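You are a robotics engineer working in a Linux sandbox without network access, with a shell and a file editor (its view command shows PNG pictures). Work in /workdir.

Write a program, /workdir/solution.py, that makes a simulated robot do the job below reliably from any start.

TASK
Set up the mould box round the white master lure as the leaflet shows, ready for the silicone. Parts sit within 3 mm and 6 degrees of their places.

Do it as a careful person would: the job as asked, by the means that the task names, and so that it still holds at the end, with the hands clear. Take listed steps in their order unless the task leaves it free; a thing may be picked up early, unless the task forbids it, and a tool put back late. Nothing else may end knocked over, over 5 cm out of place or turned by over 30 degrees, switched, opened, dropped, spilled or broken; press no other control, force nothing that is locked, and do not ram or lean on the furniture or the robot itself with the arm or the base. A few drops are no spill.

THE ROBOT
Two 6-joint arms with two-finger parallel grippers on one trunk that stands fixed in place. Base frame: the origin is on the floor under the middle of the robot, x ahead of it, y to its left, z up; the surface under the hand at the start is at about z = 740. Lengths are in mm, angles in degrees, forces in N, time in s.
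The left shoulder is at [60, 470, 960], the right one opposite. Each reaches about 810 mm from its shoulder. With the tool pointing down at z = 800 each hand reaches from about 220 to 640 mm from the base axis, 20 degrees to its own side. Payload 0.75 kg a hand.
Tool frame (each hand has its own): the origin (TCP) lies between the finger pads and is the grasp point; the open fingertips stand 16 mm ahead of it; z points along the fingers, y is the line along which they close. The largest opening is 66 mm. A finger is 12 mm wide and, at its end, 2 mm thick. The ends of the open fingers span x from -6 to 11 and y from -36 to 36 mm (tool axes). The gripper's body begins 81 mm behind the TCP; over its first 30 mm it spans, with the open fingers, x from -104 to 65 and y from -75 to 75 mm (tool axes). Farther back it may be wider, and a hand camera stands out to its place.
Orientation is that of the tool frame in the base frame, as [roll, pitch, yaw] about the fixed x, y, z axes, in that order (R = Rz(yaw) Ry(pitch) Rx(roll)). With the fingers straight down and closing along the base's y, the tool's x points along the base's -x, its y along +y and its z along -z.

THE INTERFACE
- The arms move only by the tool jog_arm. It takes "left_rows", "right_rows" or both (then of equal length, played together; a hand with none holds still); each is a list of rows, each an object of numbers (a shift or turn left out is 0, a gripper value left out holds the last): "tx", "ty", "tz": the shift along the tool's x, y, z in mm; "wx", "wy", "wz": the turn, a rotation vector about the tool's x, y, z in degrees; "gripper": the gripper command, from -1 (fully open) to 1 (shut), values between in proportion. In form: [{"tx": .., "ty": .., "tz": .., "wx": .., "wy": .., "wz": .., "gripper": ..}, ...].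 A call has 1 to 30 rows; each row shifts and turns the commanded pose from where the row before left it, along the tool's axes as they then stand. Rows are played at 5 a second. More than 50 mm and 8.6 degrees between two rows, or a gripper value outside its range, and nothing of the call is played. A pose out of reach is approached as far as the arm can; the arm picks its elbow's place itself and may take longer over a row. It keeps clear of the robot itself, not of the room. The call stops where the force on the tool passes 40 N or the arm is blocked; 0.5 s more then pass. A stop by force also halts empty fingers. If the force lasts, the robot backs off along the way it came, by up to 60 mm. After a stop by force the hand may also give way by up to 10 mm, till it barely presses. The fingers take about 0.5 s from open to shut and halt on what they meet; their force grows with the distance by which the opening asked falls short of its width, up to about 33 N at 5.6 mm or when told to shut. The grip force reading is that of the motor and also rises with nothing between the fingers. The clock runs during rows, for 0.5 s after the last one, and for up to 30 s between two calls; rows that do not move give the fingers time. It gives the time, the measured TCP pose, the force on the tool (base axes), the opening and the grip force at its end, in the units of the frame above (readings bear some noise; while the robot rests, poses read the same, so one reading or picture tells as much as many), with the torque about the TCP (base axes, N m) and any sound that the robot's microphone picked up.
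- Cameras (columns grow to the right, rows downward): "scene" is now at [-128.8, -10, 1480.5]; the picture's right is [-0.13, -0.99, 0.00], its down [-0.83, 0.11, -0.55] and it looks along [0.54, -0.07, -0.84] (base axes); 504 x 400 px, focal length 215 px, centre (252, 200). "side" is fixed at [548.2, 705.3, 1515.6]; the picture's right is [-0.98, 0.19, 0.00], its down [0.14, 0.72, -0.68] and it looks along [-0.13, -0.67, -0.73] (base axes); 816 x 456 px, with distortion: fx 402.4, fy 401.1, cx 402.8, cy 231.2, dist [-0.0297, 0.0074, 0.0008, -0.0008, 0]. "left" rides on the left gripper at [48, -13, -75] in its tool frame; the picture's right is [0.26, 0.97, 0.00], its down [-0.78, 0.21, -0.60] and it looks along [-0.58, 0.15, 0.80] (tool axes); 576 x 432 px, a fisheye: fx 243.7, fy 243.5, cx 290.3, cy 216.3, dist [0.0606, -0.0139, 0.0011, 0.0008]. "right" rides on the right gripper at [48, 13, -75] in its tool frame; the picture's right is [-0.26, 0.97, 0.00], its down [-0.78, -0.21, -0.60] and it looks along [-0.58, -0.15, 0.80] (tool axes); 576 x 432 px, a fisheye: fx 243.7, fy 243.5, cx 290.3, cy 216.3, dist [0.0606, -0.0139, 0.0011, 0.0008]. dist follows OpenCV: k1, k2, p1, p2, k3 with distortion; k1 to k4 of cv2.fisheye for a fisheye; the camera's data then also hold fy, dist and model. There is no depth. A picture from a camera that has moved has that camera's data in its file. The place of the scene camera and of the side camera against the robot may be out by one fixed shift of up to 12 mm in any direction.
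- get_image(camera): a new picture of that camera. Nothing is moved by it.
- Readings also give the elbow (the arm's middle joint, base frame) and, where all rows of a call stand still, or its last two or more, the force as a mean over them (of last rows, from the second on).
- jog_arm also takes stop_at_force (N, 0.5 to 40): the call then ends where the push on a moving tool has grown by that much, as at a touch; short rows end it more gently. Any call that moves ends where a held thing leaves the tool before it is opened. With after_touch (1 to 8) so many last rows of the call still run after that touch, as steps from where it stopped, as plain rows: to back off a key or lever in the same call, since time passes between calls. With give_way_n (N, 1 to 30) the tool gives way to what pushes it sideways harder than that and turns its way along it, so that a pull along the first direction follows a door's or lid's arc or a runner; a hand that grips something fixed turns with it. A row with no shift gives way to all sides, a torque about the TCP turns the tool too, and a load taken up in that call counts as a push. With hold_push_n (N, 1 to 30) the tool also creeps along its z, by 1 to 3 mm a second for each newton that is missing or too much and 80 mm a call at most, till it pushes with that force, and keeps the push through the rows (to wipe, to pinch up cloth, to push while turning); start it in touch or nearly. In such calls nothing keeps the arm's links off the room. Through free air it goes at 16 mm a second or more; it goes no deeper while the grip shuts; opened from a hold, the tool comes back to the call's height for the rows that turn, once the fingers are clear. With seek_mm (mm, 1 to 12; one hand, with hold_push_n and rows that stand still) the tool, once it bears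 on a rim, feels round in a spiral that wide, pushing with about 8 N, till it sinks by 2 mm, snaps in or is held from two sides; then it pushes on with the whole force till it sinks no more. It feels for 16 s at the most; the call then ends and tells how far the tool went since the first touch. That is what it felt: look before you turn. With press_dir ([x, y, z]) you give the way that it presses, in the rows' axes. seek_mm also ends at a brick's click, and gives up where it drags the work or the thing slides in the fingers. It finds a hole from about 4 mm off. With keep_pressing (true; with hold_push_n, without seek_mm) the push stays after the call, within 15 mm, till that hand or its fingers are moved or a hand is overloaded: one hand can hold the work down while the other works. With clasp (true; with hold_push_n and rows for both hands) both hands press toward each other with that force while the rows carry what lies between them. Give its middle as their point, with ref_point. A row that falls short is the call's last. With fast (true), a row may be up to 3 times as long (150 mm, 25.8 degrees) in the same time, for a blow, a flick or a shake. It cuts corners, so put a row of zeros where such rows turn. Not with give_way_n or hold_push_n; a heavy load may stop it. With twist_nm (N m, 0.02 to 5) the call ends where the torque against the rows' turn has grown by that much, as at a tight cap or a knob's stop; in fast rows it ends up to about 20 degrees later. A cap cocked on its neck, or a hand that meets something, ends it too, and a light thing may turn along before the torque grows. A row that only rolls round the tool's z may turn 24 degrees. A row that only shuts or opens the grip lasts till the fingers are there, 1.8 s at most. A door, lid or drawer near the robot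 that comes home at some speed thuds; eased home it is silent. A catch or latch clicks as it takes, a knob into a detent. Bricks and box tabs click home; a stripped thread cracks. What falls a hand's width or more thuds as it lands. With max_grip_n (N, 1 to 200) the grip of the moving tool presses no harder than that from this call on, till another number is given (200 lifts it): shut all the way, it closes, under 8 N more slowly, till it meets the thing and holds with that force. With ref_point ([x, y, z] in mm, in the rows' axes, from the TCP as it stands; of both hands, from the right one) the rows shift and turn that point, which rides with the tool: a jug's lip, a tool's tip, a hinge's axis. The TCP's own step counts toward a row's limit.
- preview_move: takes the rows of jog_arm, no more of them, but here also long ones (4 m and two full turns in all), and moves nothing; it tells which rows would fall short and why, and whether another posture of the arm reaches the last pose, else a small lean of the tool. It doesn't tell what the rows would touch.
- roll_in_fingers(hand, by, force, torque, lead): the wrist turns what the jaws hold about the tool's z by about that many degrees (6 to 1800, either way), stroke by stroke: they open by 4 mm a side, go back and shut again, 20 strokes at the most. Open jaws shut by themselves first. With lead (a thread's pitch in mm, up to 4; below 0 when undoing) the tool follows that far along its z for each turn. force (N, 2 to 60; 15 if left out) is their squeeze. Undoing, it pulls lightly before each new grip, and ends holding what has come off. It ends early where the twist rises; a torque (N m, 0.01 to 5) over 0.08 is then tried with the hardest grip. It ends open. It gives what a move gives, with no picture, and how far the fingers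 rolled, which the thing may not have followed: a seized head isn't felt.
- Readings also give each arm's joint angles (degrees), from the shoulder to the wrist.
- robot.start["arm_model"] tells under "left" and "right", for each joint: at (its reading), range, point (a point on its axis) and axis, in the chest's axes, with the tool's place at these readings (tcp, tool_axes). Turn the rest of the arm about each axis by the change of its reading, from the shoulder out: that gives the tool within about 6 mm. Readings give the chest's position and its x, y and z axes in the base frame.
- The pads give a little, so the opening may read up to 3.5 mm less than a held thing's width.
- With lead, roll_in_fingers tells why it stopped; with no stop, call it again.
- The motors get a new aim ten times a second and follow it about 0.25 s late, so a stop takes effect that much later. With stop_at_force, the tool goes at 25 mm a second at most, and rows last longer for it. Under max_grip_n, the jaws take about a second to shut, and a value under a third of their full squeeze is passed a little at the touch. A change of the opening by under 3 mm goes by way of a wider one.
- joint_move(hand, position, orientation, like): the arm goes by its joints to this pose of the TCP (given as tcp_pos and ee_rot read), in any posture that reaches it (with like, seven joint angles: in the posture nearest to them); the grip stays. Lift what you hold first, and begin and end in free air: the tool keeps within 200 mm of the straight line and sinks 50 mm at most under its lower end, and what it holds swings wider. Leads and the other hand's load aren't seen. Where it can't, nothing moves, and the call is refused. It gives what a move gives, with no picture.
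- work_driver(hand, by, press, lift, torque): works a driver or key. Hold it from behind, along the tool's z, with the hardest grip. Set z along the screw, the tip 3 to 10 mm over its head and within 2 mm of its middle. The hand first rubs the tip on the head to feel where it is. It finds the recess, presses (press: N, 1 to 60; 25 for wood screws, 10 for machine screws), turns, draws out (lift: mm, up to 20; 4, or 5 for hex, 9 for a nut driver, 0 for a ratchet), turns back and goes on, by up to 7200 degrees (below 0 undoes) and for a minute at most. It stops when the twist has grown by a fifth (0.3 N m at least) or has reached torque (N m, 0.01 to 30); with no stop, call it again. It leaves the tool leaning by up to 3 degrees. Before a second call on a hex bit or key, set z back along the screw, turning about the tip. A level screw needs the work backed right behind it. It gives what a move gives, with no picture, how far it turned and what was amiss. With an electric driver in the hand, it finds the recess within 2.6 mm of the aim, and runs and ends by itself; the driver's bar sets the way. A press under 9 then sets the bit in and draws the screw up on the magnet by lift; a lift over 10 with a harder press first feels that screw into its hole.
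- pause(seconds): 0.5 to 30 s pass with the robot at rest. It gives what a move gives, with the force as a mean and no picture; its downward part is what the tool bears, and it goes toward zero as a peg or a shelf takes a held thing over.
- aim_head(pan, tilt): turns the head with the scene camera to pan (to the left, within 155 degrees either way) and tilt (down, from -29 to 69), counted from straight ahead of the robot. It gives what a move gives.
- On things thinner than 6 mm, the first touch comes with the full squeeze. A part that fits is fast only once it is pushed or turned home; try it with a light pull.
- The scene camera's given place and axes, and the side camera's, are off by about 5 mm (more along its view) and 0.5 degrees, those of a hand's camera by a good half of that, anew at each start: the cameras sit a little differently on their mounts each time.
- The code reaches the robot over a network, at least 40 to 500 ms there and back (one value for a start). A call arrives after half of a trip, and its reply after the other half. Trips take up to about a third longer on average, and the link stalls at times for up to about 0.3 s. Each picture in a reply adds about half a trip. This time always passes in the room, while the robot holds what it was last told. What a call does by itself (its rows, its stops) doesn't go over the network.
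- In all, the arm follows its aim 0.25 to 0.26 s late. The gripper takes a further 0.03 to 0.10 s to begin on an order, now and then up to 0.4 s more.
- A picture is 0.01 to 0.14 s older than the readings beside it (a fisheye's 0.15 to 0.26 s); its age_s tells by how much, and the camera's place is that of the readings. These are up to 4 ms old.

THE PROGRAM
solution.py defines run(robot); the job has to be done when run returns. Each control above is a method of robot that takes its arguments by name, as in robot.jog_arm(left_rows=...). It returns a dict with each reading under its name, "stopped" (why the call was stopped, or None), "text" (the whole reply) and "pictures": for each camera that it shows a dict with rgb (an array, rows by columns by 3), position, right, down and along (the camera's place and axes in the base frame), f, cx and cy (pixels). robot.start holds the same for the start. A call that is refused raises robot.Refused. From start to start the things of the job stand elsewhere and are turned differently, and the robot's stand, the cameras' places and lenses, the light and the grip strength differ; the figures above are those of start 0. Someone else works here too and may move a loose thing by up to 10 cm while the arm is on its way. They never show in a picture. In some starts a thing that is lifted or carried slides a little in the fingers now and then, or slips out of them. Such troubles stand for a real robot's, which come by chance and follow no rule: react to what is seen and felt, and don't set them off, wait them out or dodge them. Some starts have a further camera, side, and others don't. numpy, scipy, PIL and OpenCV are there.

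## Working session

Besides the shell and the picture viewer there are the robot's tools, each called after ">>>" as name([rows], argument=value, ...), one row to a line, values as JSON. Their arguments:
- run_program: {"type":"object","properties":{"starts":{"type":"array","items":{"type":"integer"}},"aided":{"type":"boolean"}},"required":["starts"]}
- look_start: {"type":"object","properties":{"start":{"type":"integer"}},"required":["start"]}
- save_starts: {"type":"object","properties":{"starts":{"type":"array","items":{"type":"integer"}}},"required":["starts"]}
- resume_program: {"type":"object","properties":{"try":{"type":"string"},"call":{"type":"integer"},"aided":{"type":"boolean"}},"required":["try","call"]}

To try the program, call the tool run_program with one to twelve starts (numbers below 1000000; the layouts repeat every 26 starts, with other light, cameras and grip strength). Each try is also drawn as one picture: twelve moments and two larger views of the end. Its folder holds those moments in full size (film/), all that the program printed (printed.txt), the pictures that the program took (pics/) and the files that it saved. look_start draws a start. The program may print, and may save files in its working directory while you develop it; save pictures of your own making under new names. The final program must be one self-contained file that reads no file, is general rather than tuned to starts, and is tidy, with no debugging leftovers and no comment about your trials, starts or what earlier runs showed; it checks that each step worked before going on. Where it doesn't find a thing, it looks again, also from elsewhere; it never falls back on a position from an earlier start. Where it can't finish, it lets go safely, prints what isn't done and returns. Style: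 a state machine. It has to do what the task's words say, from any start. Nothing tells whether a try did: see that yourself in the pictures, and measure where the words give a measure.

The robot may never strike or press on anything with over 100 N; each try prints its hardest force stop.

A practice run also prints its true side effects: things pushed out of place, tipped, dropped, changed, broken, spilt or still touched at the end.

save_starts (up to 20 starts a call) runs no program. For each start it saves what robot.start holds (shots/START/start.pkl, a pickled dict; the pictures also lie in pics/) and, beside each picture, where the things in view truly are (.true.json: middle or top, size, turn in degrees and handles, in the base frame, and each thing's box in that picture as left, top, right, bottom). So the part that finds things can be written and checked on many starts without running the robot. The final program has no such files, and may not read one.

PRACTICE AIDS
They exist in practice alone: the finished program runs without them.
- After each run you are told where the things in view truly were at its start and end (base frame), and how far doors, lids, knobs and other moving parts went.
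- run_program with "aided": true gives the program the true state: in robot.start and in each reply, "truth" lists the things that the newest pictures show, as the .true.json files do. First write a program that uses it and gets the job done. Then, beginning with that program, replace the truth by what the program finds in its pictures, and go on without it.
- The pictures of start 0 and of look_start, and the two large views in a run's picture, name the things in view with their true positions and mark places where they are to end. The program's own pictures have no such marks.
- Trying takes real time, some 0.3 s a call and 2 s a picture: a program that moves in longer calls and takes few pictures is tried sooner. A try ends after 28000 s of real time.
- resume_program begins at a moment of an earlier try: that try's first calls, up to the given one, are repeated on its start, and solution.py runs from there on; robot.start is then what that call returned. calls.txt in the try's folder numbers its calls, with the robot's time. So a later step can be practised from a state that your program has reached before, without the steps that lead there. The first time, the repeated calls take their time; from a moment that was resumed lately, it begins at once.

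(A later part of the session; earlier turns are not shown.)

View /workdir/tmp/a.png

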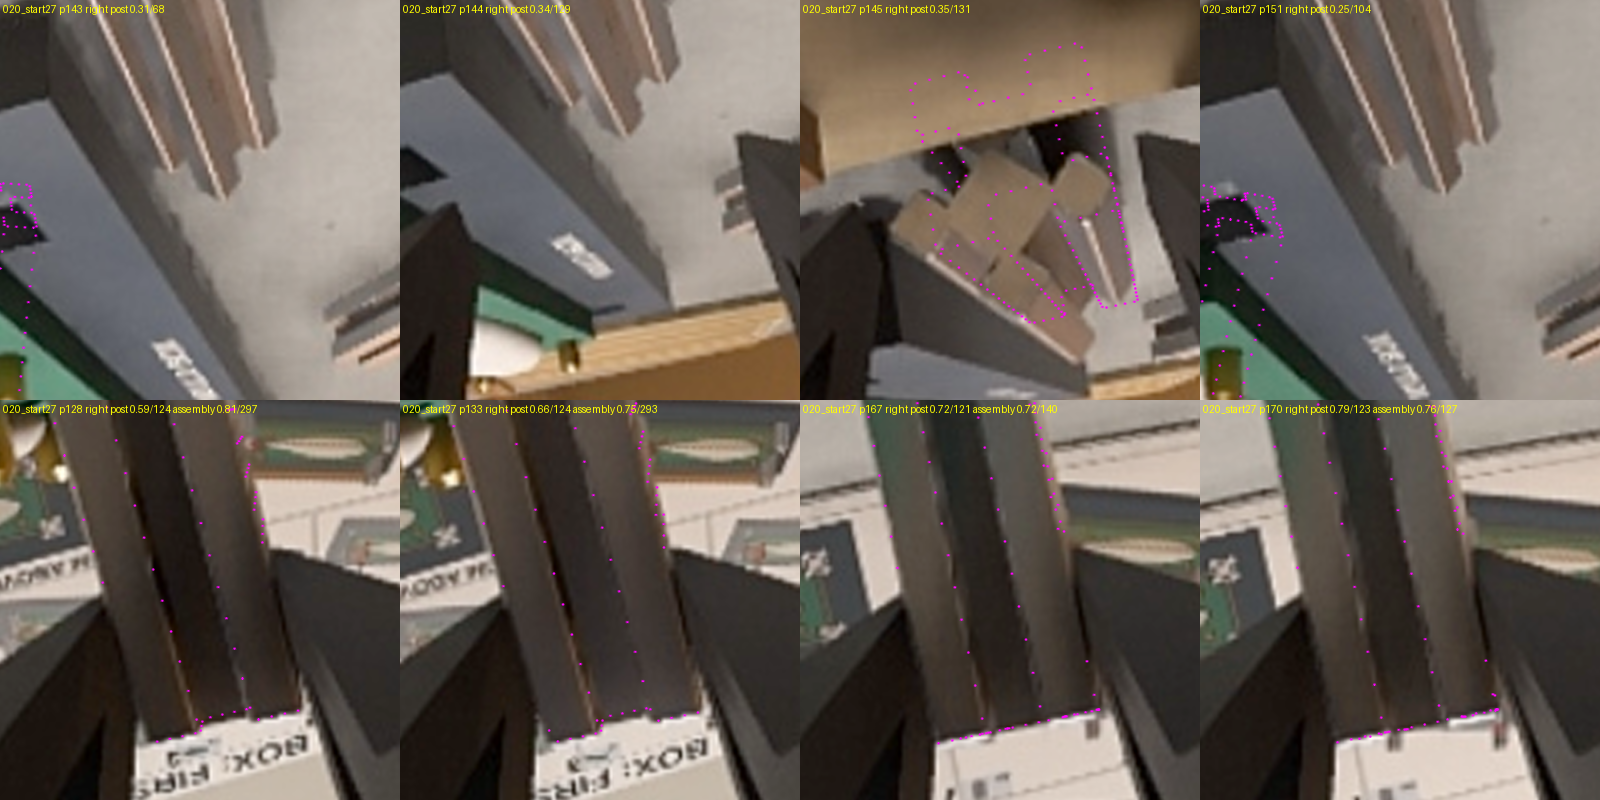

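```bash
cd /workdir && grep -vE "^ *[0-9.]+ c[0-9]+ +(hover|tuck)" runs/020_start30/log.txt | cut -c1-200 | awk '/CHECK wedge CHOOSE/{f=1} f' | grep -vE "APPROACH GRASP|judge" | sed -n 1,135p
```

```text
 478.7 c209 CHECK wedge CHOOSE p62 0.65/91 TRUE [1.4 0.5 0.5] t0
 478.7 c209 CHOOSE peg [649.7  44.6 750.4] -> [-79.0  19.0] l tilt45 o24[0 0 2] SPOT [414.0 -86.8 750.5]  cpu 89
 502.9 c221 GRASP p65 hold [ -2.2   0.3  -2.0  -0.2 -21.2   0.1] 0.50/18 0.71,0.78,0.67,0.94,0.59,0.72, SLID o7.5 F 25.8
 507.9 c222 CARRY SET_DOWN l tilt24 o18[-1  0 -1] [414.0 -86.8 750.5] 
 507.9 c223     look p66 hold [ -2.2   0.3  -2.0  -0.3 -21.2   0.2] 0.89/19 0.89,0.89, o7.5
 517.1 c228 SET_DOWN CHECK p66
 517.1 c229 CHECK peg CHOOSE p67 0.16/40 TRUE [-1.0  3.1  0.8] t90
 517.1 c229 CHOOSE peg [417.2 -99.3 744.5] -> [-79.0  19.0] r tilt-30 o24[0 0 5]   cpu 100
 550.4 c241 GRASP p70 hold [-0.5  0.1 -0.0 -0.1  0.1  0.1] 0.68/26 0.73,0.72, o7.5 F 26.0
 558.0 c243   obs p71 [ 2.5 -1.3 46.9  1.5 -0.5  0.0] 0.77/219 hold [-0.9  0.1  0.2 -0.0 -0.1  0.1] 0.58/26 0.75,0.71, o7.5 TRUE [ 1.7  0.5 47.0] t178
 560.5 c245   obs p72 [ 1.3 -2.4 16.1 -0.7  0.0 -0.0] 0.77/206 hold [-2.1  0.0  2.6 -0.0 -0.0  0.0] 0.46/26 0.75,0.75,0.67,0.91,0.63,0.75, SLID o7.5 TRUE [-1.3  0.5 16.0] t179
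 567.3 c248     sink  [-0.1  0.2  7.3 -0.0 -0.4  0.0] F [-5.5, -8.3, 6.8]
 567.3 c249   obs p73 [ 0.2  1.0  5.7 -0.3 -0.3 -0.0] 0.74/202 hold [-0.7 -0.0  3.4  0.0  0.0  0.0] 0.92/13 0.85,0.85, o7.5 TRUE [-2.3  2.5  7.0] t179
 572.7 c252     sink  [ 0.7 -1.0 -1.2  0.1 -0.2  0.0] F [-4.3, -6.8, 4.7]
 572.7 c253   obs p74 [ 1.0 -0.6 -1.1 -0.0 -0.3  0.0] 0.74/206 hold [-0.7 -0.0  3.4  0.0  0.0  0.0] 0.00/0 0.00,0.00,0.00,0.93,0.00,0.48, o7.5 TRUE [-1.3  0.5  1.0] t179
 578.2 c256 CHECK peg EXAMINE p75 0.85/29 TRUE [-1.3  1.5  0.0] t180
 586.4 c259     chamfer p76 -0.26 a11 d119 TRUE [-0.6  1.4 -0.2] t180
 586.4 c259 EXAMINE CHOOSE p76
 586.4 c259 CHOOSE peg [ 482.5 -184.7  778.2] -> [-79.0  19.0] r tilt-50 o24[ 0  0 -2] SPOT [ 344.3 -501.8  744.4]  cpu 118
 621.4 c271 GRASP p79 hold [-0.7  0.2  0.6  0.1 -0.1  0.1] 0.69/13 0.69,1.00, o7.5 F 26.4
 628.0 c272 CARRY SET_DOWN r tilt40 o18[ 0  0 -3] [ 344.3 -501.8  744.4] 
 628.0 c273     look p80 hold [-1.0  0.1  0.3  0.0  0.1  0.0] 0.50/12 0.85,0.54,0.80,0.79,0.33,0.41, SLID o7.5
 637.6 c278 SET_DOWN CHECK p80
 637.6 c279 CHECK peg CHOOSE p81 0.90/45 TRUE [-4.7  1.7  1.0] t90
 637.6 c279 CHOOSE peg [ 342.9 -498.9  744.3] -> [-79.0  19.0] r tilt-35 o24[0 0 5]   cpu 128
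 666.7 c291 GRASP p84 hold [-1.0  0.4 -0.3 -0.2 -0.2  0.3] 0.74/30 0.79,0.77, o7.8 F 25.9
 674.2 c293   obs p85 [ -3.7  -6.7  36.8 -12.6 -11.0  -0.1] 0.71/263 hold [ -0.7  -0.2   4.2  -0.1 -18.1   0.2] 0.44/31 0.58,0.77,0.49,0.73,0.48,0.72, SLID o7.8 TRUE [-7.3 -1.5 38.0] t2
 677.5 c295   obs p86 [-0.8  0.0 20.6 -0.2  0.3 -0.0] 0.81/289 hold [ -0.7  -0.5   3.8   0.2 -18.1   0.0] 0.56/31 0.59,0.67, o7.8 TRUE [-4.3  4.5 23.0] t18
 677.5 c295 SEAT SETBACK the peg has slid in the fingers p86
 681.1 c297 RECOVER CARRY p86
 684.1 c299   obs p87 [-3.8 -0.5 44.0 -0.4  0.7 -0.0] 0.84/396 hold [ -0.9  -0.3   3.8   0.1 -18.3   0.1] 0.75/31 0.82,0.86, o7.8 TRUE [-8.3  1.5 46.0] t19
 686.4 c301   obs p88 [-1.8 -0.3 16.8 -0.1  0.5 -0.0] 0.77/356 hold [ -0.7  -0.6   3.8   0.4 -17.9  -0.2] 0.78/31 0.79,0.83, o7.8 TRUE [-6.3  2.5 20.0] t18
 691.8 c304     sink  [ 2.9  0.8  4.5  0.0 -0.6  0.0] F [0.0, 0.6, 10.0]
 691.8 c305   obs p89 [ 3.4  1.3  5.4  0.5 -1.1  0.0] 0.72/275 hold [ -1.4  -0.1   3.8  -0.1 -18.2   0.2] 0.69/17 0.77,0.51, o7.5 TRUE [-2.3  3.5  8.0] t25
 697.4 c308     sink  [ 2.6  0.4  4.6 -0.2 -0.5  0.0] F [-3.0, -0.8, 10.3]
 697.4 c309   obs p90 [ 2.9  0.3  5.6 -0.1 -0.4  0.0] 0.77/276 hold [ -1.8  -0.2   3.5  -0.0 -18.2   0.2] 0.65/15 0.80,0.79, o7.5 TRUE [-3.3  2.5  8.0] t32
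 705.2 c313     sink  [ 1.4  0.2  4.4 -0.1 -0.1 -0.0] F [-3.2, -0.5, 9.7]
 705.2 c314   obs p91 [3.3 0.1 4.2 0.0 0.0 0.0] 0.78/291 hold [ -2.9  -0.1   4.3  -0.1 -18.0   0.2] 0.31/15 0.58,0.47,0.67,0.61,0.60,0.41, SLID o7.5 TRUE [-5.3  2.5  8.0] t41
 710.9 c317 CHECK peg EXAMINE p92 0.47/31 TRUE [-5.3  2.5  2.0] t98
 718.6 c320     chamfer p93 0.13 a9 d120 TRUE [-7.6  2.9  2.3] t98
 721.5 c322     chamfer p94 0.11 a8 d121 TRUE [-7.7  1.4  2.2] t98
 725.0 c324     chamfer p95 0.07 a9 d118 TRUE [-7.0  3.0  2.0] t98
 725.0 c324 EXAMINE CHECK p95
 725.0 c325 CHECK peg CHOOSE p96 0.38/38 TRUE [-5.3  2.5  2.0] t98
 738.1 c329 INSPECT CHOOSE p98
 738.1 c329 CHOOSE peg [707.2 241.7 750.5] -> [ 66.2 -19.0] l tilt30 o24[0 0 5]   cpu 136
 764.4 c342 GRASP p101 hold [ 0.4  0.2 -1.7 -0.2  0.6  0.1] 0.75/29 0.75,0.82, o7.5 F 26.0
 769.0 c344   obs p102 [-2.0  1.1 38.7  0.5  0.5  0.0] 0.85/500 hold [ 0.3  0.2 -1.6 -0.2  0.6  0.2] 0.71/29 0.71,0.82, o7.5 TRUE [-1.7  2.1 39.0] t0
 771.1 c346   obs p103 [-0.8 -0.9 16.8  0.1  0.4 -0.0] 0.90/392 hold [ 0.3  0.1 -1.6 -0.1  0.4  0.0] 0.72/29 0.73,0.78, o7.5 TRUE [-0.7  0.1 18.0] t0
 780.7 c351     sink  [ 0.0 -0.1 -0.0  0.2  0.2  0.0] F [-7.5, 8.3, 6.8]
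 780.7 c352   obs p104 [ 0.2  0.3 -0.4  0.2  0.7  0.0] 0.85/355 hold [ 0.3  0.1 -1.7  0.1  0.4 -0.0] 1.00/11 1.00,1.00, o7.5 TRUE [0.3 1.1 0.0] t0
 785.6 c355 CHECK peg CHOOSE p105 0.60/34 TRUE [0.3 0.1 0.0] t0
 785.6 c355 CHOOSE peg [626.3 281.7 759.4] -> [66.2 19.0] l tilt25 o24[0 0 2]   cpu 139
 805.6 c367 GRASP p108 hold [-0.6  0.1 -1.4 -0.1  0.0  0.1] 0.48/22 0.42,0.74,0.76,0.74,0.31,0.39, o7.5 F 26.3
 810.7 c369   obs p109 [-0.9  0.6 44.4  0.6  0.6  0.0] 0.79/447 hold [-0.9  0.1 -1.3 -0.0  0.0  0.0] 0.65/21 0.62,0.75, o7.5 TRUE [38.3  0.3  0.0] t0
 813.3 c371   obs p110 [-0.4 -0.7 18.6  0.3  0.2  0.0] 0.70/354 hold [-0.8  0.1 -1.4 -0.1  0.0  0.0] 0.70/22 0.89,0.82, o7.5 TRUE [ 0.3  1.3 18.0] t1
 821.2 c375     sink  [ 0.1 -1.5  2.0 -0.2 -0.1 -0.0] F [3.4, -4.8, 7.5]
 821.2 c376   obs p111 [-0.1 -1.1  1.6 -0.4 -0.1 -0.0] 0.70/302 hold [-0.9  0.1 -1.5  0.1 -0.1 -0.0] 1.00/11 1.00,1.00, o7.5 TRUE [0.3 1.3 1.0] t2
 826.3 c379 CHECK peg CHOOSE p112 0.42/34 TRUE [1.3 1.3 0.0] t0
 826.3 c379 CHOOSE peg [ 614.2 -112.9  750.3] -> [-79.0 -19.0] r tilt20 o24[0 0 2]   cpu 142
 849.5 c391 GRASP p115 hold [-2.9  0.0 -0.6 -0.1  0.0  0.0] 0.72/20 0.74,0.72, o7.5 F 25.9
 854.1 c393   obs p116 [ 0.8  0.4 42.8  0.9 -0.1  0.0] 0.88/324 hold [-4.6 -0.1  1.7 -0.3 -0.6  0.1] 0.63/20 0.90,0.81, SLID o7.5 TRUE [-0.3 -1.7 45.0] t1
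 856.4 c395   obs p117 [ 1.3 -0.2 17.1 -0.2 -0.0 -0.0] 0.87/276 hold [-4.5 -0.2  1.7 -0.3 -0.6  0.2] 0.79/21 0.84,0.84, o7.5 TRUE [-0.3 -1.7 20.0] t1
 865.6 c400     sink  [ 1.9  0.5  5.4  0.1 -0.6  0.0] F [-4.5, -2.4, 10.4]
 865.6 c401   obs p118 [ 2.0  0.4  5.7 -0.1 -0.6  0.0] 0.87/247 hold [-4.4 -0.3  1.7 -0.4 -0.4  0.2] 1.00/13 1.00,1.00, o7.5 TRUE [-0.3 -1.7  8.0] t1
 870.8 c404     sink  [-0.3  1.4  5.5  0.3 -0.0  0.0] F [-10.5, -5.1, 11.0]
 870.8 c405   obs p119 [-0.0  1.8  5.6  0.2 -0.3  0.0] 0.86/249 hold [-4.6 -0.2  1.7 -0.4 -0.4  0.2] 1.00/13 1.00,1.00, o7.5 TRUE [-1.3 -0.7  8.0] t2
 880.0 c410     sink  [-0.2  1.6 -0.9  0.3  0.1  0.0] F [3.0, 3.1, 3.8]
 880.0 c411   obs p120 [ 0.6  1.6 -0.8  0.2  0.2  0.0] 0.81/240 hold [-4.5 -0.2  1.7 -0.4 -0.5  0.2] 1.00/13 1.00,1.00, o7.5 TRUE [-1.3 -0.7  2.0] t1
 884.8 c414 CHECK peg CHOOSE p121 0.88/34 TRUE [-1.3  0.3  0.0] t0
 891.3 c418 CHECK lure CHOOSE p123 1.00/100 TRUE [ 0.0  0.9 -0.1] t2
 891.3 c418 CHOOSE post [ 425.2 -237.8  749.9] -> [103.0 -32.0] r tilt35 o36[ 0  0 19]   cpu 145
 909.3 c429 GRASP p126 hold [ 0.6 -0.1 -0.3 -0.9  0.3 -0.7] 0.87/137 0.85,0.85, o19.0 F 25.7
 916.5 c431   obs p127 [-0.8 -1.5 41.1  0.5  0.6  0.4] 0.90/228 hold [ 0.2 -0.0  0.2 -0.4  0.4 -0.3] 0.79/134 0.77,0.77, o19.0 TRUE [-0.5 -1.2 42.8] t180
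 918.7 c433   obs p128 [ 0.8 -0.3 33.4 -0.2  0.5 -0.0] 0.93/217 hold [ 0.2  0.0  0.1 -0.6  0.3 -0.4] 0.79/134 0.79,0.80, o19.0 TRUE [ 1.5 -0.2 35.8] t180
 925.9 c437     sink  [ 3.9  0.9  9.1  0.2 -1.1  0.1] F [-5.8, -7.7, 10.5]
 925.9 c438   obs p129 [ 4.5  1.3  9.7  0.8 -1.1  0.2] 0.93/196 hold [ 0.4 -0.1 -0.1 -0.2  0.4  0.1] 0.79/132 0.79,0.78, o19.0 TRUE [ 4.5  0.8 11.8] t178
 931.1 c441     sink  [ 0.3  0.1 -2.5 -0.0  0.0 -0.0] F [-7.9, -12.7, 4.6]
 931.1 c442   obs p130 [ 0.8 -0.0 -1.9 -0.2  0.3  0.2] 0.90/194 hold [ 0.3 -0.0 -0.2 -0.2  0.0 -0.1] 0.76/105 0.77,0.76, o19.0 TRUE [ 1.5 -0.2 -0.2] t179
 936.2 c445 CHECK post CHOOSE p131 0.84/139 TRUE [ 1.5 -0.2 -0.2] t180
 936.2 c445 CHOOSE post [ 618.3 -205.1  771.1] -> [103.0  32.0] r tilt20 o36[ 0  0 13]   cpu 148
 957.5 c457 GRASP p134 hold [-2.5 -0.0 -1.2 -1.3 -0.2  0.0] 0.82/184 0.81,0.82, o19.4 F 25.5
 963.1 c459   obs p135 [ 1.9 -0.6 43.9  0.3  0.4 -0.0] 0.84/255 hold [-2.0 -0.0 -1.3 -1.2 -0.7  0.4] 0.72/184 0.73,0.75, o19.4 TRUE [ 2.5  0.2 43.8] t0
 965.3 c461   obs p136 [ 0.6  0.6 33.1 -0.4  0.1 -0.0] 0.84/236 hold [-2.0 -0.1 -1.2 -1.2 -0.5  0.5] 0.71/183 0.71,0.71, o19.4 TRUE [ 1.5  0.2 32.8] t0
 974.4 c466     sink  [ 0.2  0.4 -0.0  0.0  0.1 -0.1] F [2.2, 0.3, 5.6]
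 974.4 c467   obs p137 [ 0.8 -0.2  0.1  0.2 -0.1 -0.6] 0.87/177 hold [-1.9 -0.0 -1.4 -0.9 -0.6  0.8] 0.69/137 0.70,0.70, o19.4 TRUE [ 1.5  0.2 -0.2] t1
 979.7 c470 CHECK post CHOOSE p138 0.73/161 TRUE [ 1.5  1.2 -0.2] t0
 979.7 c470 CHOOSE post [ 601.9 -486.0  779.9] -> [-103.0   32.0] r tilt-0 o36[ 0  0 13]   cpu 151
 999.1 c482 GRASP p141 hold [-0.1  0.0 -0.6  0.1  0.9 -0.3] 0.72/184 0.74,0.73, o19.4 F 25.9
1004.2 c484   obs p142 [ 0.2  0.3 48.6 -0.2  0.3 -0.5] 0.81/500 hold [ 0.1  0.0 -1.2  0.2  0.9  0.1] 0.73/186 0.79,0.77, o19.4 TRUE [-0.5  0.2 46.8] t1
1006.5 c486   obs p143 [ 0.1  0.2 35.3  0.0  0.2  0.3] 0.85/437 hold [ 0.2  0.1 -1.2  0.2  0.6 -0.2] 0.78/184 0.79,0.79, o19.4 TRUE [-0.5  0.2 33.8] t1
1017.1 c492     sink  [-0.3  0.0  1.0  0.1  0.2 -0.2] F [-1.9, -0.9, 8.3]
1017.1 c493   obs p144 [-0.8  0.3  1.0  0.4  0.6 -0.0] 0.86/313 hold [ 0.3  0.2 -1.1 -0.0  1.2 -0.1] 0.78/141 0.81,0.80, o19.4 TRUE [-0.5  0.2 -0.2] t1
1022.5 c496 CHECK post CHOOSE p145 0.68/163 TRUE [-0.5  0.2 -0.2] t0
1022.5 c496 CHOOSE post [ 355.5 -139.0  771.0] -> [-103.0  -32.0] r tilt-0 o36[ 0  0 13]   cpu 153
1040.5 c508 GRASP p148 hold [ 0.3 -0.2  0.4  0.1  0.2 -0.3] 0.73/187 0.74,0.75, o19.4 F 26.2
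1044.8 c510   obs p149 [ 2.2 -1.3 43.3  0.2  0.2 -0.4] 0.91/390 hold [ 0.8  0.0 -0.3 -0.1  0.5 -0.4] 0.66/186 0.66,0.68, o19.4 TRUE [ 1.5 -1.2 43.8] t0
1046.9 c512   obs p150 [ 0.9  0.5 32.4 -0.2 -0.1 -0.1] 0.90/348 hold [ 0.8  0.1 -0.3 -0.1  0.4 -0.3] 0.67/186 0.70,0.69, o19.4 TRUE [-0.5 -0.2 31.8] t1
1056.8 c517     sink  [ 0.6 -0.1 11.0 -0.1  0.1 -0.1] F [-1.9, -1.4, 5.8]
1056.8 c518   obs p151 [ 0.4 -0.0  9.3 -0.2  0.5  0.1] 0.87/284 hold [ 0.7  0.2 -0.1 -0.2  0.6 -0.4] 0.80/147 0.77,0.79, o19.4 TRUE [-0.5 -0.2  7.8] t0
1062.0 c521     sink  [ 0.0  0.4  0.9  0.1 -0.0  0.1] F [2.8, 2.0, 10.3]
1062.0 c522   obs p152 [-0.2 -0.2 -0.3 -0.2  0.0 -0.2] 0.84/249 hold [ 0.9  0.1 -0.3  0.1  0.6 -0.1] 0.77/134 0.76,0.78, o19.4 TRUE [-0.5 -0.2 -0.2] t1
1067.0 c525 CHECK post CHOOSE p153 0.65/159 TRUE [-0.5 -0.2 -0.2] t0
1067.0 c525 CHOOSE long wall [ 630.6 -388.2  777.0] -> [ 0.0 32.0] r tilt-5 o21[-60   0  10]   cpu 156
1087.0 c537 GRASP p156 hold [ 0.7 -0.0 -2.9  0.2 -0.3  0.6] 0.88/53 0.99,0.95, o4.1 F 26.0
1091.5 c539   obs p157 [-1.1  1.1 63.7  0.2  0.8  0.6] 0.92/325 hold [ 1.1  0.1 -2.9 -0.3 -0.2  0.3] 0.88/74 0.88,0.88, o4.1 TRUE [-1.0  1.2 63.8] t0
1093.8 c541   obs p158 [-0.1 -0.4 59.7 -0.5  0.4  0.0] 0.93/300 hold [ 1.2  0.1 -2.8 -0.3  0.2  0.3] 0.92/73 0.90,0.87, o4.1 TRUE [-0.0  0.2 59.8] t0
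1095.7 c542     feed [ 3.8  1.6 61.9  0.0 -3.6 -0.0] F [11.5, 9.8, -1.1] o 4.1 26.5
1097.2 c543     feed [ 3.1  0.8 49.8  0.5 -3.6 -0.1] F [-0.1, 0.9, 3.4] o 4.1 26.1
1098.6 c544     feed [ 2.5 -0.2 51.4 -0.1 -3.8  0.0] F [13.1, 8.8, -2.4] o 4.1 26.2
1099.8 c545     feed [-5.5 -0.2 50.4 -0.0 -4.0  0.0] F [10.0, 6.9, -2.8] o 4.1 25.8
1101.2 c546     feed [-3.4 -0.2 44.0 -0.2 -0.1  0.0] F [-11.2, -9.5, -0.1] o 4.1 25.5
1102.4 c547     feed [-0.2  0.4 41.9 -0.2 -0.1 -0.0] F [-10.7, -7.8, -0.4] o 4.1 25.7
1103.6 c549     look p159 hold [ 1.1  0.1 -3.0 -0.5 -0.0  0.3] 0.96/65 0.98,0.98, o4.1 [ 0.0 -0.1 36.0  0.1 -0.0  0.0] TRUE [-0.0  0.2 35.8] t1
1105.7 c551     look p160 hold [ 1.3  0.1 -3.0 -0.5  0.1  0.4] 0.89/62 0.91,0.91, o4.1 [-0.7  0.0 28.0  0.1  0.3  0.0] TRUE [-0.0  0.2 27.8] t1
1107.6 c553     look p161 hold [ 1.0  0.1 -3.1 -0.7  0.1  0.5] 0.89/63 0.90,0.93, o4.1 [ 1.2 -0.4 21.6 -0.1  0.1 -0.1] TRUE [ 1.0  1.2 21.8] t1
1107.6 c553     sink  [ 0.2  1.3 21.6 -0.1 -0.1 -0.1] F [5.3, 3.9, 9.8]
1107.6 c554   obs p162 [-0.1  1.0 22.0  0.3 -0.3  0.1] 0.80/300 hold [ 1.0  0.1 -3.1 -0.7  0.0  0.5] 0.93/63 0.91,0.92, o4.1 TRUE [-0.0  1.2 21.8] t1
1111.4 c555     feed [ 0.3  0.3 58.5 -0.1 -0.1  0.0] F [-0.6, -0.6, -6.5] o 4.1 26.4
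1112.8 c556     feed [ 4.0 -0.1 61.8 -0.2 -3.7  0.1] F [11.7, 9.3, -2.5] o 4.1 25.5
1114.2 c557     feed [ 2.6  0.0 51.3 -0.3 -3.8  0.1] F [1.8, 1.4, 3.2] o 4.1 26.2
1115.5 c558     feed [-4.3  0.3 49.6 -0.0 -3.9  0.0] F [12.8, 9.8, -3.0] o 4.1 26.1
1116.9 c559     feed [-3.7  1.0 43.4  0.2 -0.1  0.0] F [-11.0, -9.5, -0.9] o 4.1 26.0
1118.4 c560     feed [-4.6 -0.4 44.3 -0.1  0.2  0.0] F [-6.6, -5.5, -2.1] o 4.1 25.9
1119.9 c561     feed [ 0.7  0.7 41.2  0.2 -0.1  0.0] F [-10.4, -8.9, -0.6] o 4.1 25.9
1121.3 c563     look p163 hold [ 1.0  0.1 -3.0 -0.5 -0.3  0.2] 0.86/63 0.93,0.94, o4.1 [ 0.0  0.8 35.2  0.0  0.0  0.5] TRUE [-0.0  0.2 33.8] t1
1123.2 c565     look p164 hold [ 0.6  0.1 -3.1 -0.5 -0.2  0.1] 0.88/51 0.94,0.88, o4.1 [ 1.5 -0.3 26.3  0.1  0.1  0.4] TRUE [ 1.0  1.2 24.8] t1
1125.1 c567     look p165 hold [ 0.9  0.1 -3.2 -0.6 -0.2  0.1] 0.86/64 0.91,0.94, o4.1 [ 0.9 -0.6 21.9 -0.1 -0.2  0.1] TRUE [ 1.0  1.2 20.8] t1
1125.1 c567     sink  [ 0.6  1.0 21.9  0.2 -0.1  0.1] F [5.4, 3.7, 11.0]
1125.1 c568   obs p166 [ 0.4 -0.1 22.4  0.7 -0.1  0.1] 0.78/298 hold [ 1.9  0.1 -3.1 -0.7 -0.4  0.1] 0.90/61 0.88,0.94, o4.1 TRUE [ 1.0  1.2 19.8] t1
1129.0 c569     feed [-0.2 -0.4 58.1  0.0 -0.1 -0.1] F [-1.8, -1.8, -6.0] o 4.1 25.5
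1130.4 c570     feed [ 3.3 -0.2 61.3 -0.1 -3.8 -0.1] F [13.1, 10.8, -1.9] o 4.1 26.0
1131.8 c571     feed [ 3.6 -1.3 51.7 -0.2 -3.9 -0.1] F [2.6, 2.7, 3.6] o 4.1 25.8
1133.2 c572     feed [ 3.0 -0.6 51.1 -0.1 -3.8 -0.2] F [4.9, 4.1, 0.6] o 4.1 25.5
1134.6 c573     feed [-3.8  0.4 50.0  0.2 -3.6 -0.2] F [12.8, 10.6, -1.8] o 4.1 26.2
```

```bash
cd /workdir && grep -B7 -A4 SETBACK runs/020_start31/log.txt | cut -c1-230 | grep -v "tuck"; echo ======; grep -B9 -A1 SETBACK runs/020_start30/log.txt | cut -c1-230 | head -60
```

```text
 150.9 c70   judge bed True 0.84/256 [ 0.4  1.1  0.6 -0.2 -1.1  0.1] [1.3 1.3] 0.95/141 TRUE [0.0 0.0 0.0] t0
 150.9 c70 CHECK bed CHOOSE p24 0.84/256 TRUE [-0.2 -0.6  0.0] t0
 150.9 c70 CHOOSE lure [511.9 132.4 755.2] -> [-9.5  2.0] l tilt-3 o53[-25   0  -4] SPOT [428.7  89.9 748.1]  cpu 48
 161.7 c73 APPROACH GRASP p25 0.99/158 [511.4 132.9 754.0] [513.0, 129.0, 753.0]
 172.1 c82 GRASP p27 hold [-0.1  0.2  0.6  0.1 -1.2  0.2] 0.99/133 0.99,0.99, o34.5 F 32.9
 174.5 c83    ! jog_arm stopped in row 7 (left hand): the held thing left the tool; the commanded pose is now the measured one left joints allow a turn about the tool's z of: [310.0, -30.0] / stopped in row 7 (left hand): the held
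 174.5 c83 CARRY SETBACK the arm was stopped on its way p27
 177.7 c86 RECOVER CHOOSE p27
 197.8 c93 INSPECT CHOOSE p29
 231.1 c103 SEARCH CHOOSE p32
 231.1 c103 CHOOSE SETBACK no way was found to move the lure p32
 259.4 c105 RECOVER CHOOSE p32
 270.1 c110 INSPECT CHOOSE p34
 300.9 c120 SEARCH CHOOSE p37
 300.9 c120 CHOOSE lure [467.0  98.5 751.0] -> [-9.5  2.0] l tilt4 o53[-25   0  -4]   cpu 83
--
 403.6 c180   obs p53 [ 0.6  0.9 -1.9  0.7  0.3  0.4] 0.78/301 hold [-0.6 -0.2  0.2 -0.5  0.8 -0.6] 0.63/78 0.66,0.68, o15.6 TRUE [-0.0  0.0  0.5] t2
 407.5 c183   judge wedge True 0.79/90 [0.3 0.2 0.2 0.2 1.1 0.1] [0.3 0.4] 0.81/425 TRUE [-0.0  0.0  0.5] t0
 407.5 c183 CHECK wedge CHOOSE p54 0.79/90 TRUE [-0.0  0.0  0.5] t0
 407.5 c183 CHOOSE peg [609.5  97.6 750.4] -> [66.2 19.0] l tilt30 o24[0 0 5]   cpu 92
 418.2 c186 APPROACH GRASP p55 0.46/50 [609.9  97.8 749.4] [610.0, 95.0, 750.0]
 428.6 c195 GRASP p57 hold [-3.5  0.1 -1.4 -0.2 -0.0  0.1] 0.50/24 0.58,0.71,0.76,0.68,0.38,0.73, o7.6 F 33.0
 433.3 c197   obs p58 [ 0.2  1.1 48.6 -7.6 -3.6 -0.0] 0.74/285 hold [-3.6  0.3 -1.4 -0.5 -8.0  0.2] 0.41/24 0.39,0.74,0.60,0.64,0.53,0.56, SLID o7.6 TRUE [-0.5  3.0 49.0] t1
 433.3 c197 SEAT SETBACK the place is out of reach p58
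 436.5 c199 RECOVER CARRY p58
 441.1 c200 CARRY SET_DOWN l tilt22 o18[-3  0  2] [533.4  22.8 750.5] 
 441.1 c201     look p59 hold [-3.6  0.4 -1.3 -0.7 -8.0  0.3] 0.70/23 0.68,0.70, o7.6
 448.5 c206 SET_DOWN CHECK p59
======
 102.7 c43    leaflet [746.5 -69.7 740.0] -12.4
 102.7 c43    short wall [ 496 -345  777] t0; short wall [ 506 -454  777] t0; long wall [ 566 -394  777] t0; long wall [ 631 -388  777] t0; bed [405 163 757] t0; lure [510 369 754] t15; wedge [728 346 749] t0; peg [650  45 750] t0
 102.7 c43 CHOOSE bed [405.0 162.8 756.8] -> [0.0 0.0] l tilt50 o66[35  0 -1]   cpu 47
 136.5 c45 APPROACH GRASP p19 0.80/341 [406.1 162.4 757.4] [405.0, 159.0, 757.0]
 147.1 c53 GRASP p21 hold [-0.2 -0.1 -0.6  0.4 -0.1  0.5] 0.67/402 0.67,0.67, o57.8 F 25.9
 152.6 c55   obs p22 [ 0.2  3.3 35.3  1.2  0.5  0.2] 0.93/40 hold [-0.2  0.0 -0.6  0.4 -0.1  0.5] 0.71/402 0.72,0.72, o57.8 TRUE [ 0.0  3.0 35.0] t1
 155.6 c57   obs p23 [ 0.6  1.0  6.6  0.8  0.1 -0.1] 0.84/70 hold [-0.1 -0.1 -0.6  0.5 -0.1  0.5] 0.67/402 0.67,0.67, o57.8 TRUE [0.0 1.0 7.0] t1
 157.9 c58     tuck [ 4.6 -0.2  9.5  3.6 -2.0  0.3] F [-15.7, 12.4, 2.3] o 57.8 25.5
 159.2 c59     tuck [ 3.1 -1.1  7.2  3.9 -1.8  0.1] F [-14.3, 12.9, 3.6] o 57.8 26.3
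 160.6 c60 SEAT SETBACK the place is out of reach p23
 164.3 c62 RECOVER CARRY p23
 166.4 c64   obs p24 [-1.3  3.4 29.9  5.9  0.6  1.1] 0.91/45 hold [ 0.8  0.2  0.3 -0.2  5.1 -0.1] 0.41/403 0.42,0.84,0.33,0.57,0.35,0.18, o58.1 TRUE [-2.0  5.0 22.0] t13
 169.8 c66   obs p25 [ 0.6 -0.7  9.9  6.1 -0.3 -0.6] 0.86/59 hold [ 4.3 -0.0  2.7  0.4 11.4 -0.2] 0.27/404 0.30,0.74,0.40,0.36,0.36,0.15, SLID o58.1 TRUE [ 1.0  0.0 10.0] t6
 172.8 c67     tuck [ 4.3  1.1 10.1  4.0 -2.1  0.4] F [2.9, -3.3, 0.5] o 58.1 3.1
 174.2 c68     tuck [ 3.6  2.0  3.8  3.9 -1.8 -0.0] F [-12.9, 10.7, 4.5] o 58.1 3.1
 176.8 c70     tuck [-1.4 -0.4  1.2  3.7 -1.1 -0.1] F [-7.9, 9.5, 4.6] o 58.1 3.5
 178.6 c71     tuck [-5.7  0.0 -1.3  3.0  0.2 -0.6] F [-14.0, 11.1, 6.2] o 58.5 2.7
 178.6 c71 SEAT SETBACK the place is out of reach p25
 182.2 c73 RECOVER CARRY p25
 184.5 c75   obs p26 [ 0.5  3.5 17.6 11.7  1.6 -0.2] 1.00/30 hold [22.5 -0.1  8.8  1.5 23.3 -1.5] 0.18/188 0.22,0.22,0.70,0.22,0.26,0.22, SLID o58.1 TRUE [ 1.0  8.0 28.0] t16
 187.8 c76    ! jog_arm stopped in row 3 (left hand): the held thing left the tool; the commanded pose is now the measured one left joints allow a turn about the tool's z of: [70.0, -280.0] / stopped in row 3 (left hand): the held
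 187.8 c76 SEAT SETBACK the hand was stopped p26
 191.9 c78 RECOVER CARRY p26
 203.6 c80 CARRY SET_DOWN l tilt73 o66[37  1 23] [451.4 199.4 757.0] 
 203.6 c81 SET_DOWN SETBACK the part is no longer in the fingers p27
 208.8 c84 RECOVER CHOOSE p27
--
 628.0 c272 CARRY SET_DOWN r tilt40 o18[ 0  0 -3] [ 344.3 -501.8  744.4] 
 628.0 c273     look p80 hold [-1.0  0.1  0.3  0.0  0.1  0.0] 0.50/12 0.85,0.54,0.80,0.79,0.33,0.41, SLID o7.5
 637.6 c278 SET_DOWN CHECK p80
 637.6 c279 CHECK peg CHOOSE p81 0.90/45 TRUE [-4.7  1.7  1.0] t90
 637.6 c279 CHOOSE peg [ 342.9 -498.9  744.3] -> [-79.0  19.0] r tilt-35 o24[0 0 5]   cpu 128
 654.6 c282 APPROACH GRASP p82 0.85/50 [ 342.8 -499.4  744.0] [335.0, -502.0, 745.0]
 666.7 c291 GRASP p84 hold [-1.0  0.4 -0.3 -0.2 -0.2  0.3] 0.74/30 0.79,0.77, o7.8 F 25.9
 674.2 c293   obs p85 [ -3.7  -6.7  36.8 -12.6 -11.0  -0.1] 0.71/263 hold [ -0.7  -0.2   4.2  -0.1 -18.1   0.2] 0.44/31 0.58,0.77,0.49,0.73,0.48,0.72, SLID o7.8 TRUE [-7.3 -1.5 38.0] t2
 677.5 c295   obs p86 [-0.8  0.0 20.6 -0.2  0.3 -0.0] 0.81/289 hold [ -0.7  -0.5   3.8   0.2 -18.1   0.0] 0.56/31 0.59,0.67, o7.8 TRUE [-4.3  4.5 23.0] t18
 677.5 c295 SEAT SETBACK the peg has slid in the fingers p86
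 681.1 c297 RECOVER CARRY p86
--
1201.5 c626     feed [-5.6 -1.1 50.9 -0.4 -4.0 -0.2] F [10.2, 9.7, 0.1] o 4.1 25.5
1202.9 c627     feed [-4.5 -1.3 44.6 -0.1 -0.2  0.0] F [-9.4, -5.6, 5.7] o 4.1 25.8
1204.1 c628     feed [-3.9 -0.9 44.0 -0.2 -0.0 -0.0] F [-9.1, -7.3, 3.4] o 4.1 26.3
1205.5 c629     feed [-3.9 -0.4 44.2 -0.0  0.0 -0.0] F [-5.0, -2.9, -1.1] o 4.1 25.7
1206.9 c630     feed [-2.2 -1.3 43.0 -0.1  0.1 -0.4] F [-8.4, -8.3, 6.0] o 4.1 26.4
1208.1 c632     look p183 hold [ 1.8  0.1 -4.5 -0.8 13.2 -0.0] 0.69/54 0.75,0.96, SLID o4.1 [-4.5 -4.8 32.0 -2.1 11.7 -1.8] TRUE [ 5.0 -3.8 32.8] t12
1210.6 c634     look p184 hold [ 1.8  0.1 -5.3 -1.0 24.9  0.6] 0.59/64 0.60,0.95, SLID o4.1 [-0.4 -5.9 32.8 -1.5 10.8 -1.4] TRUE [ 6.0  0.2 31.8] t12
1210.6 c634     sink  [  5.7  -0.5  32.8 -10.8  -1.6  -1.4] F [7.0, 4.2, 10.3]
1210.6 c635   obs p185 [  5.7  -0.7  32.5 -11.0  -1.7  -1.4] 0.69/363 hold [ 1.9  0.1 -5.3 -1.0 25.2  0.6] 0.95/76 0.95,0.95, o4.1 TRUE [ 6.0  0.2 31.8] t12
1210.6 c635 SEAT SETBACK the long wall has slid in the fingers p185
1215.8 c637 RECOVER CARRY p185
--
1422.5 c800     feed [-3.4  0.6 43.0 -0.1 -0.1  0.0] F [-10.6, -5.7, -1.0] o 4.1 26.2
1423.7 c801     feed [-3.4  0.4 42.9 -0.1 -0.0  0.1] F [-9.8, -5.2, -1.2] o 4.1 25.9
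1424.9 c802     feed [-3.2  0.4 42.9 -0.1 -0.0  0.1] F [-9.4, -4.7, 0.1] o 4.1 26.1
1426.1 c803     feed [-0.9  1.7 40.6  0.1  0.1  0.1] F [-9.2, -5.8, 0.8] o 4.1 25.8
1427.3 c805     look p234 hold [ 1.8  0.0 -5.3 -0.5 23.5  0.9] 0.97/67 0.97,0.98, o4.1 [ 1.0 -0.2 35.9 -0.5 -0.3  0.1] TRUE [ 1.0  2.2 37.8] t2
1429.3 c807     look p235 hold [ 1.8  0.1 -5.3 -0.5 24.1  0.9] 0.94/63 0.94,0.96, o4.1 [ 0.4  0.6 26.5 -0.1  0.6  0.2] TRUE [-0.0  1.2 29.8] t1
1431.5 c809     look p236 hold [ 1.9  0.1 -5.4 -0.6 24.3  1.0] 0.94/58 0.94,0.96, o4.1 [ 1.1 -1.0 21.5 -0.4 -0.0 -0.2] TRUE [ 2.0  2.2 24.8] t2
1431.5 c809     sink  [ 1.2  0.9 21.5  0.0 -0.4 -0.2] F [2.2, 2.0, 5.7]
1431.5 c810   obs p237 [ 1.1  1.0 21.3  0.1 -0.4 -0.3] 0.70/318 hold [ 1.9  0.1 -5.3 -0.6 24.2  0.9] 0.95/58 0.95,0.96, o4.1 TRUE [ 2.0  2.2 24.8] t2
```

```bash
cd /workdir && grep -B8 -A1 SETBACK runs/020_start34/log.txt | cut -c1-210 | grep -vE "hover|tuck"; echo ======; grep -B8 -A1 SETBACK runs/020_start63/log.txt | cut -c1-210| grep -v hover; grep -E "judge peg|CHECK peg" runs/020_start34/log.txt | cut -c1-200
```

```text
 615.0 c361   obs p105 [-0.6 -0.2 10.3 -0.2 -0.3 -0.3] 0.81/170 hold [-3.7  0.3 -1.9 -0.1 -0.2 -0.0] 0.70/145 0.79,0.80, o19.1 TRUE [-1.6  0.2 10.8] t1
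 623.6 c366     sink  [ 0.5 -0.9 -0.4 -0.4  0.3 -0.0] F [1.0, 1.3, 7.0]
 623.6 c367   obs p106 [ 0.5 -1.0  0.3 -0.8  1.0 -0.0] 0.81/137 hold [-4.0  0.2 -2.1 -0.2  0.3 -0.0] 0.80/125 0.82,0.80, o19.1 TRUE [-0.6  0.2 -0.2] t1
 627.5 c370   judge post True 0.77/132 [ 0.5  0.3 -0.1 -0.1  0.9 -0.0] [0.3 0.1] 0.81/221 TRUE [-0.6  0.2 -0.2] t0
 627.5 c370 CHECK post CHOOSE p107 0.77/132 TRUE [-0.6  0.2 -0.2] t0
 627.5 c370 CHOOSE post [ 573.3 -226.9  770.9] -> [-103.0  -32.0] r tilt0 o36[ 0  0 13]   cpu 87
 632.8 c373 APPROACH GRASP p108 0.85/162 [ 572.9 -227.9  770.7] [575.0, -226.0, 771.0]
 642.6 c382 GRASP SETBACK the part is no longer in the fingers p110
 646.5 c385 RECOVER CHOOSE p110
 669.0 c393 INSPECT CHOOSE p112
 693.6 c401 SEARCH CHOOSE p115
 693.6 c401 CHOOSE post [431.3 -47.6 769.1] -> [-103.0  -32.0] r tilt10 o66[0 0 0] SPOT [353.0  51.1 749.9]  cpu 99
 710.4 c404 APPROACH CHOOSE p116 0.05/180 [448.4 -50.1 769.2] [434.0, -135.0, 782.0]
 710.4 c404 CHOOSE SETBACK no way was found to move the post p116
 742.7 c406 RECOVER CHOOSE p116
--
 813.2 c435     sink  [ 0.7  1.0 23.8  0.4 -0.4  0.1] F [-4.6, -6.1, 5.8]
 813.2 c436   obs p127 [ 0.6  1.3 23.5  0.4 -0.5  0.3] 0.48/79 hold [-0.5 -0.1  2.2  0.3 -0.0 -0.4] 0.65/78 0.65,0.70, o19.1 TRUE [-1.4  1.8 23.8] t179
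 818.2 c439     sink  [ 1.9  0.8 10.3 -0.3 -0.4 -0.1] F [-7.2, -8.4, 8.4]
 818.2 c440   obs p128 [ 2.7  1.4 10.1  0.3 -0.5  0.1] 0.79/47 hold [-0.9  0.3  3.0 -0.0 -0.1  0.2] 0.48/32 0.76,0.82,0.52,0.64,0.59,0.70, SLID o19.1 TRUE [-0.4  0.8 10.8] t179
 826.2 c444     sink  [ 1.2  0.2 11.3  0.0 -0.3 -0.0] F [-4.2, -7.2, 8.0]
 826.2 c445   obs p129 [ 13.8  -1.7  20.8  -3.1 -45.5  -1.7] 0.69/52 hold [ -4.4   0.3   3.1   0.9 -44.7   0.1] 0.49/32 0.65,0.54,0.75,0.57,0.69,0.81, SLID o19.1 TRUE [-1.4  0.8 11.8] t179
 826.2 c445 SEAT SETBACK the post has slid in the fingers p129
 830.7 c447 RECOVER CARRY p129
 834.8 c449   obs p130 [-20.1  -2.2  50.9   0.4  36.7  -0.2] 0.85/224 hold [ 1.3  0.5 -2.6  2.0 -8.8 -0.8] 0.32/142 0.33,0.76,0.74,0.62,0.69,0.31, SLID o19.1 TRUE [-20.4  -2.2  51.8] t135
 839.6 c451   obs p131 [-2.4  2.5 33.9  0.0  1.0  0.2] 0.74/137 hold [ 1.3  0.6 -2.8  1.9 -8.2 -0.8] 0.83/81 0.83,0.84, o19.1 TRUE [-0.4  1.8 33.8] t171
 839.6 c451 SEAT SETBACK the post has slid in the fingers p131
 843.6 c453 RECOVER CARRY p131
--
1036.4 c581     feed [  2.4  -1.1  55.0  -0.2 -12.2   0.2] F [2.3, -2.6, 5.2] o 4.0 25.9
1037.5 c582     feed [  3.2  -1.7  54.5  -0.3 -12.8  -0.1] F [2.7, -3.7, 9.3] o 4.0 25.9
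1038.6 c583     feed [  0.2  -1.6  51.8  -0.2 -12.4  -0.3] F [0.9, -1.2, 9.3] o 4.0 26.7
1039.8 c584     feed [-10.0  -1.3  50.1  -0.4 -12.1  -0.0] F [7.7, -8.9, 0.7] o 4.0 26.2
1041.5 c585     feed [-4.9 -2.3 52.4 -0.6 -0.5 -0.1] F [-10.9, 10.1, 8.9] o 4.0 26.0
1042.5 c586     feed [-4.6 -2.8 51.6 -0.5 -0.3 -0.0] F [-11.1, 10.2, 8.6] o 4.0 26.2
1043.8 c587     feed [-4.7 -2.9 48.5 -0.5 -0.2 -0.2] F [-8.8, 6.4, 9.9] o 4.1 26.2
1043.8 c588   obs p169 [  1.4  -1.4  43.4  -1.5 -16.1   0.1] 0.67/477 hold [  2.0  -0.1   4.7  -0.3 -15.4  -0.4] 0.61/55 0.62,0.93, SLID o4.1 TRUE [ 2.5 -0.8 42.8] t19
1043.8 c588 SEAT SETBACK the short wall has slid in the fingers p169
1047.2 c590 RECOVER CARRY p169
======
 576.2 c345     sink  [ 5.0  3.2 21.8  1.4 -1.3 -0.2] F [0.2, -0.1, 13.1]
 576.2 c346   obs p101 [ 4.3  5.3 21.3 -0.1 -1.4 -0.5] 0.85/252 hold [ 1.6 -0.5  0.8 -0.1 -1.7 -0.4] 0.57/147 0.56,0.77, o19.0 TRUE [ 3.3  1.5 23.8] t7
 584.2 c351     sink  [ 1.4  4.3 21.4  1.1 -0.4 -0.1] F [-7.1, -7.4, 10.6]
 584.2 c352   obs p102 [ 1.4  4.1 21.4  0.3 -0.8 -0.2] 0.85/236 hold [ 1.8 -0.3  0.8 -0.4 -2.4 -0.3] 0.56/149 0.55,0.73, o19.0 TRUE [ 1.3  0.5 23.8] t6
 590.4 c356     sink  [ 1.7  6.2 20.9  1.6 -0.6 -0.3] F [8.4, 9.8, 10.9]
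 590.4 c357   obs p103 [ 1.4  1.7 21.8 -8.6  0.1 -0.5] 0.89/217 hold [  0.3   0.0  -1.4  -0.7 -12.4  -0.3] 0.54/157 0.53,0.81,0.63,0.76,0.30,0.45, SLID o19.4 TRUE [ 1.3  2.5 22.8] t8
 590.4 c357 SEAT SETBACK the post has slid in the fingers p103
 594.5 c359 RECOVER CARRY p103
 311.3 c168   judge peg True 0.76/33 [ 0.2 -0.2  0.2  0.2 -0.0 -0.0] [0.2 0.2] 0.91/335 TRUE [ 0.7 -0.2  0.0] t0
 311.3 c168 CHECK peg CHOOSE p52 0.76/33 TRUE [ 0.7 -0.2  0.0] t0
 362.9 c200   judge peg True 0.43/36 [ 0.8  0.2  0.2 -0.0  0.2 -0.0] [0.8 0.2] 0.91/354 TRUE [1.8 6.2 2.0] t89
 362.9 c200 CHECK peg CHOOSE p61 0.43/36 TRUE [1.8 6.2 2.0] t89
 401.1 c224   judge peg True 0.89/37 [ 0.3  0.5 -0.0 -0.2  0.1 -0.0] [0.6 0.0] 0.91/356 TRUE [-0.4  1.3  0.0] t0
 401.1 c224 CHECK peg CHOOSE p68 0.89/37 TRUE [-0.4  1.3  0.0] t0
 438.3 c249   judge peg True 0.71/39 [ 1.4 -0.8  0.3 -0.0  0.3 -0.0] [1.6 0.3] 0.80/462 TRUE [ 0.5 -0.1  0.0] t0
 438.3 c249 CHECK peg CHOOSE p75 0.71/39 TRUE [ 0.5 -0.1  0.0] t0
```

```bash
cd /workdir && grep -B12 "CHECK peg CHOOSE p61" runs/020_start34/log.txt | cut -c1-210; cat tmp/ev.py | head -50; python3 tmp/ev.py 020_start34 54 55 56 57 58 59 60 61 r=50 size=400 cols=4
```

```text
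 339.2 c182   obs p56 [ 1.1  3.6 46.3  0.3 -0.6 -0.0] 0.94/289 hold [-0.8 -0.4  3.3 -0.1 -0.6  0.1] 0.88/28 0.92,0.92, o7.6 TRUE [-37.2   2.2   0.0] t0
 341.2 c184   obs p57 [-0.8  1.0 17.2 -0.1  0.0  0.0] 0.89/289 hold [-0.8 -0.4  3.3 -0.1 -0.6  0.1] 0.96/28 0.96,0.92, o7.6 TRUE [-0.2 -0.8 19.0] t1
 347.3 c187     hover [ 1.7  0.3 12.7 -0.2  0.0  0.0]
 348.3 c188     sink  [ 0.2  0.9  6.9  0.2 -0.1 -0.0] F [1.8, 1.3, 5.2]
 348.3 c189   obs p58 [-0.0  0.4  6.7 -0.0 -0.2 -0.0] 0.87/279 hold [-0.7 -0.4  3.0  0.0 -0.5  0.0] 0.88/17 0.88,0.88, o7.6 TRUE [-0.2 -0.8  8.0] t1
 350.7 c190     hover [-0.2 -0.4 10.1 -0.1  0.2  0.0]
 351.7 c191     sink  [ 0.4  0.6  6.9  0.3 -0.1 -0.0] F [4.1, 1.8, 8.0]
 351.7 c192   obs p59 [-0.0  0.6  6.6  0.2 -0.0 -0.0] 0.87/276 hold [-0.7 -0.4  3.0  0.1 -0.5  0.0] 0.94/17 0.89,0.83, o7.6 TRUE [-0.2 -0.8  8.0] t1
 357.8 c195     hover [-0.7 -1.2 11.9  0.0 -0.1 -0.0]
 359.1 c196     sink  [ 1.0  0.2  6.9  0.1 -0.3 -0.0] F [-6.8, -5.4, 3.3]
 359.1 c197   obs p60 [ 0.8  0.3  6.8  0.2 -0.3 -0.0] 0.89/277 hold [-0.7 -0.4  3.0  0.1 -0.5  0.0] 1.00/17 1.00,1.00, o7.6 TRUE [ 0.8 -0.8  8.0] t1
 362.9 c200   judge peg True 0.43/36 [ 0.8  0.2  0.2 -0.0  0.2 -0.0] [0.8 0.2] 0.91/354 TRUE [1.8 6.2 2.0] t89
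 362.9 c200 CHECK peg CHOOSE p61 0.43/36 TRUE [1.8 6.2 2.0] t89
"""usage: ev.py RUN p1 p2 ... [z=zoom r=radius]  -> tmp/a.png : logged views with the fits drawn"""
import sys; sys.path.insert(0,'/workdir/tmp')
from lib import *
class FakeArm:
    def __init__(s,hand,mount,tint): s.hand,s.mount,s.tint=hand,mount,tint
    def place_view(s,v): return v
SH={n:k.shape for n,k in KINDS.items()}|LANDMARKS|{'room':ROOM,'leaflet':LEAFLET,'assembly':PLATE}
def events(run): return pickle.load(open(f'/workdir/runs/{run}/ev.pkl','rb'))
def mkview(e):
    _,n,hand,joints,opening,P,mount,tint,jpg,(f,c,d),truth=e
    v=View(dict(rgb=cv2.imdecode(jpg,1),f=f[0],fy=f[1],cx=c[0],cy=c[1],model='fisheye',dist=d,right=P[:3,0],down=P[:3,1],along=P[:3,2],position=P[:3,3]))
    v.arm,v.joints,v.opening,v.mount,v.n,v.truth=FakeArm(hand,mount,tint),joints,opening,mount,n,truth
    return v
def views_of(ev): return {e[1]:e for e in ev if e[0]=='view'}
def show(spec,out='/workdir/tmp/a.png',r=None,cols=3,plain=False,size=480):
    ims,labs=[],[]
    for run,ns in spec:
        ev=events(run); V=views_of(ev)
        for n in ns:
            if n not in V: continue
            v=mkview(V[n]); last={}
            for e in ev:
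                if e[0]=='match' and e[1]==n and e[2]: last[e[2]]=e
            items=[] if plain else [(SH[k],v.pose@inv(e[7])@e[4]) for k,e in last.items()]
            if r: ims.append(zoom(v,items,apply(v.tool,TIP),r,size))
            else:
                im=None
                for i,it in enumerate(items): im=draw(v,[it],1,im,[(255,0,255),(0,255,255),(0,255,0),(255,255,0)][i%4])
                ims.append(im if im is not None else draw(v,[],1))
            labs.append(f'{run} p{n} {v.arm.hand} '+' '.join('%s %.2f/%d'%(k,e[5],e[6]) for k,e in last.items()))
    sheet(ims,out,cols,labs)
if __name__=='__main__':
    spec,kw=[],{}
    for a in sys.argv[1:]:
        if '=' in a: k,x=a.split('='); kw[k]=eval(x)
        elif 'start' in a: spec.append((a,[]))
        else: spec[-1][1].append(int(a))
    show(spec,**kw)
```

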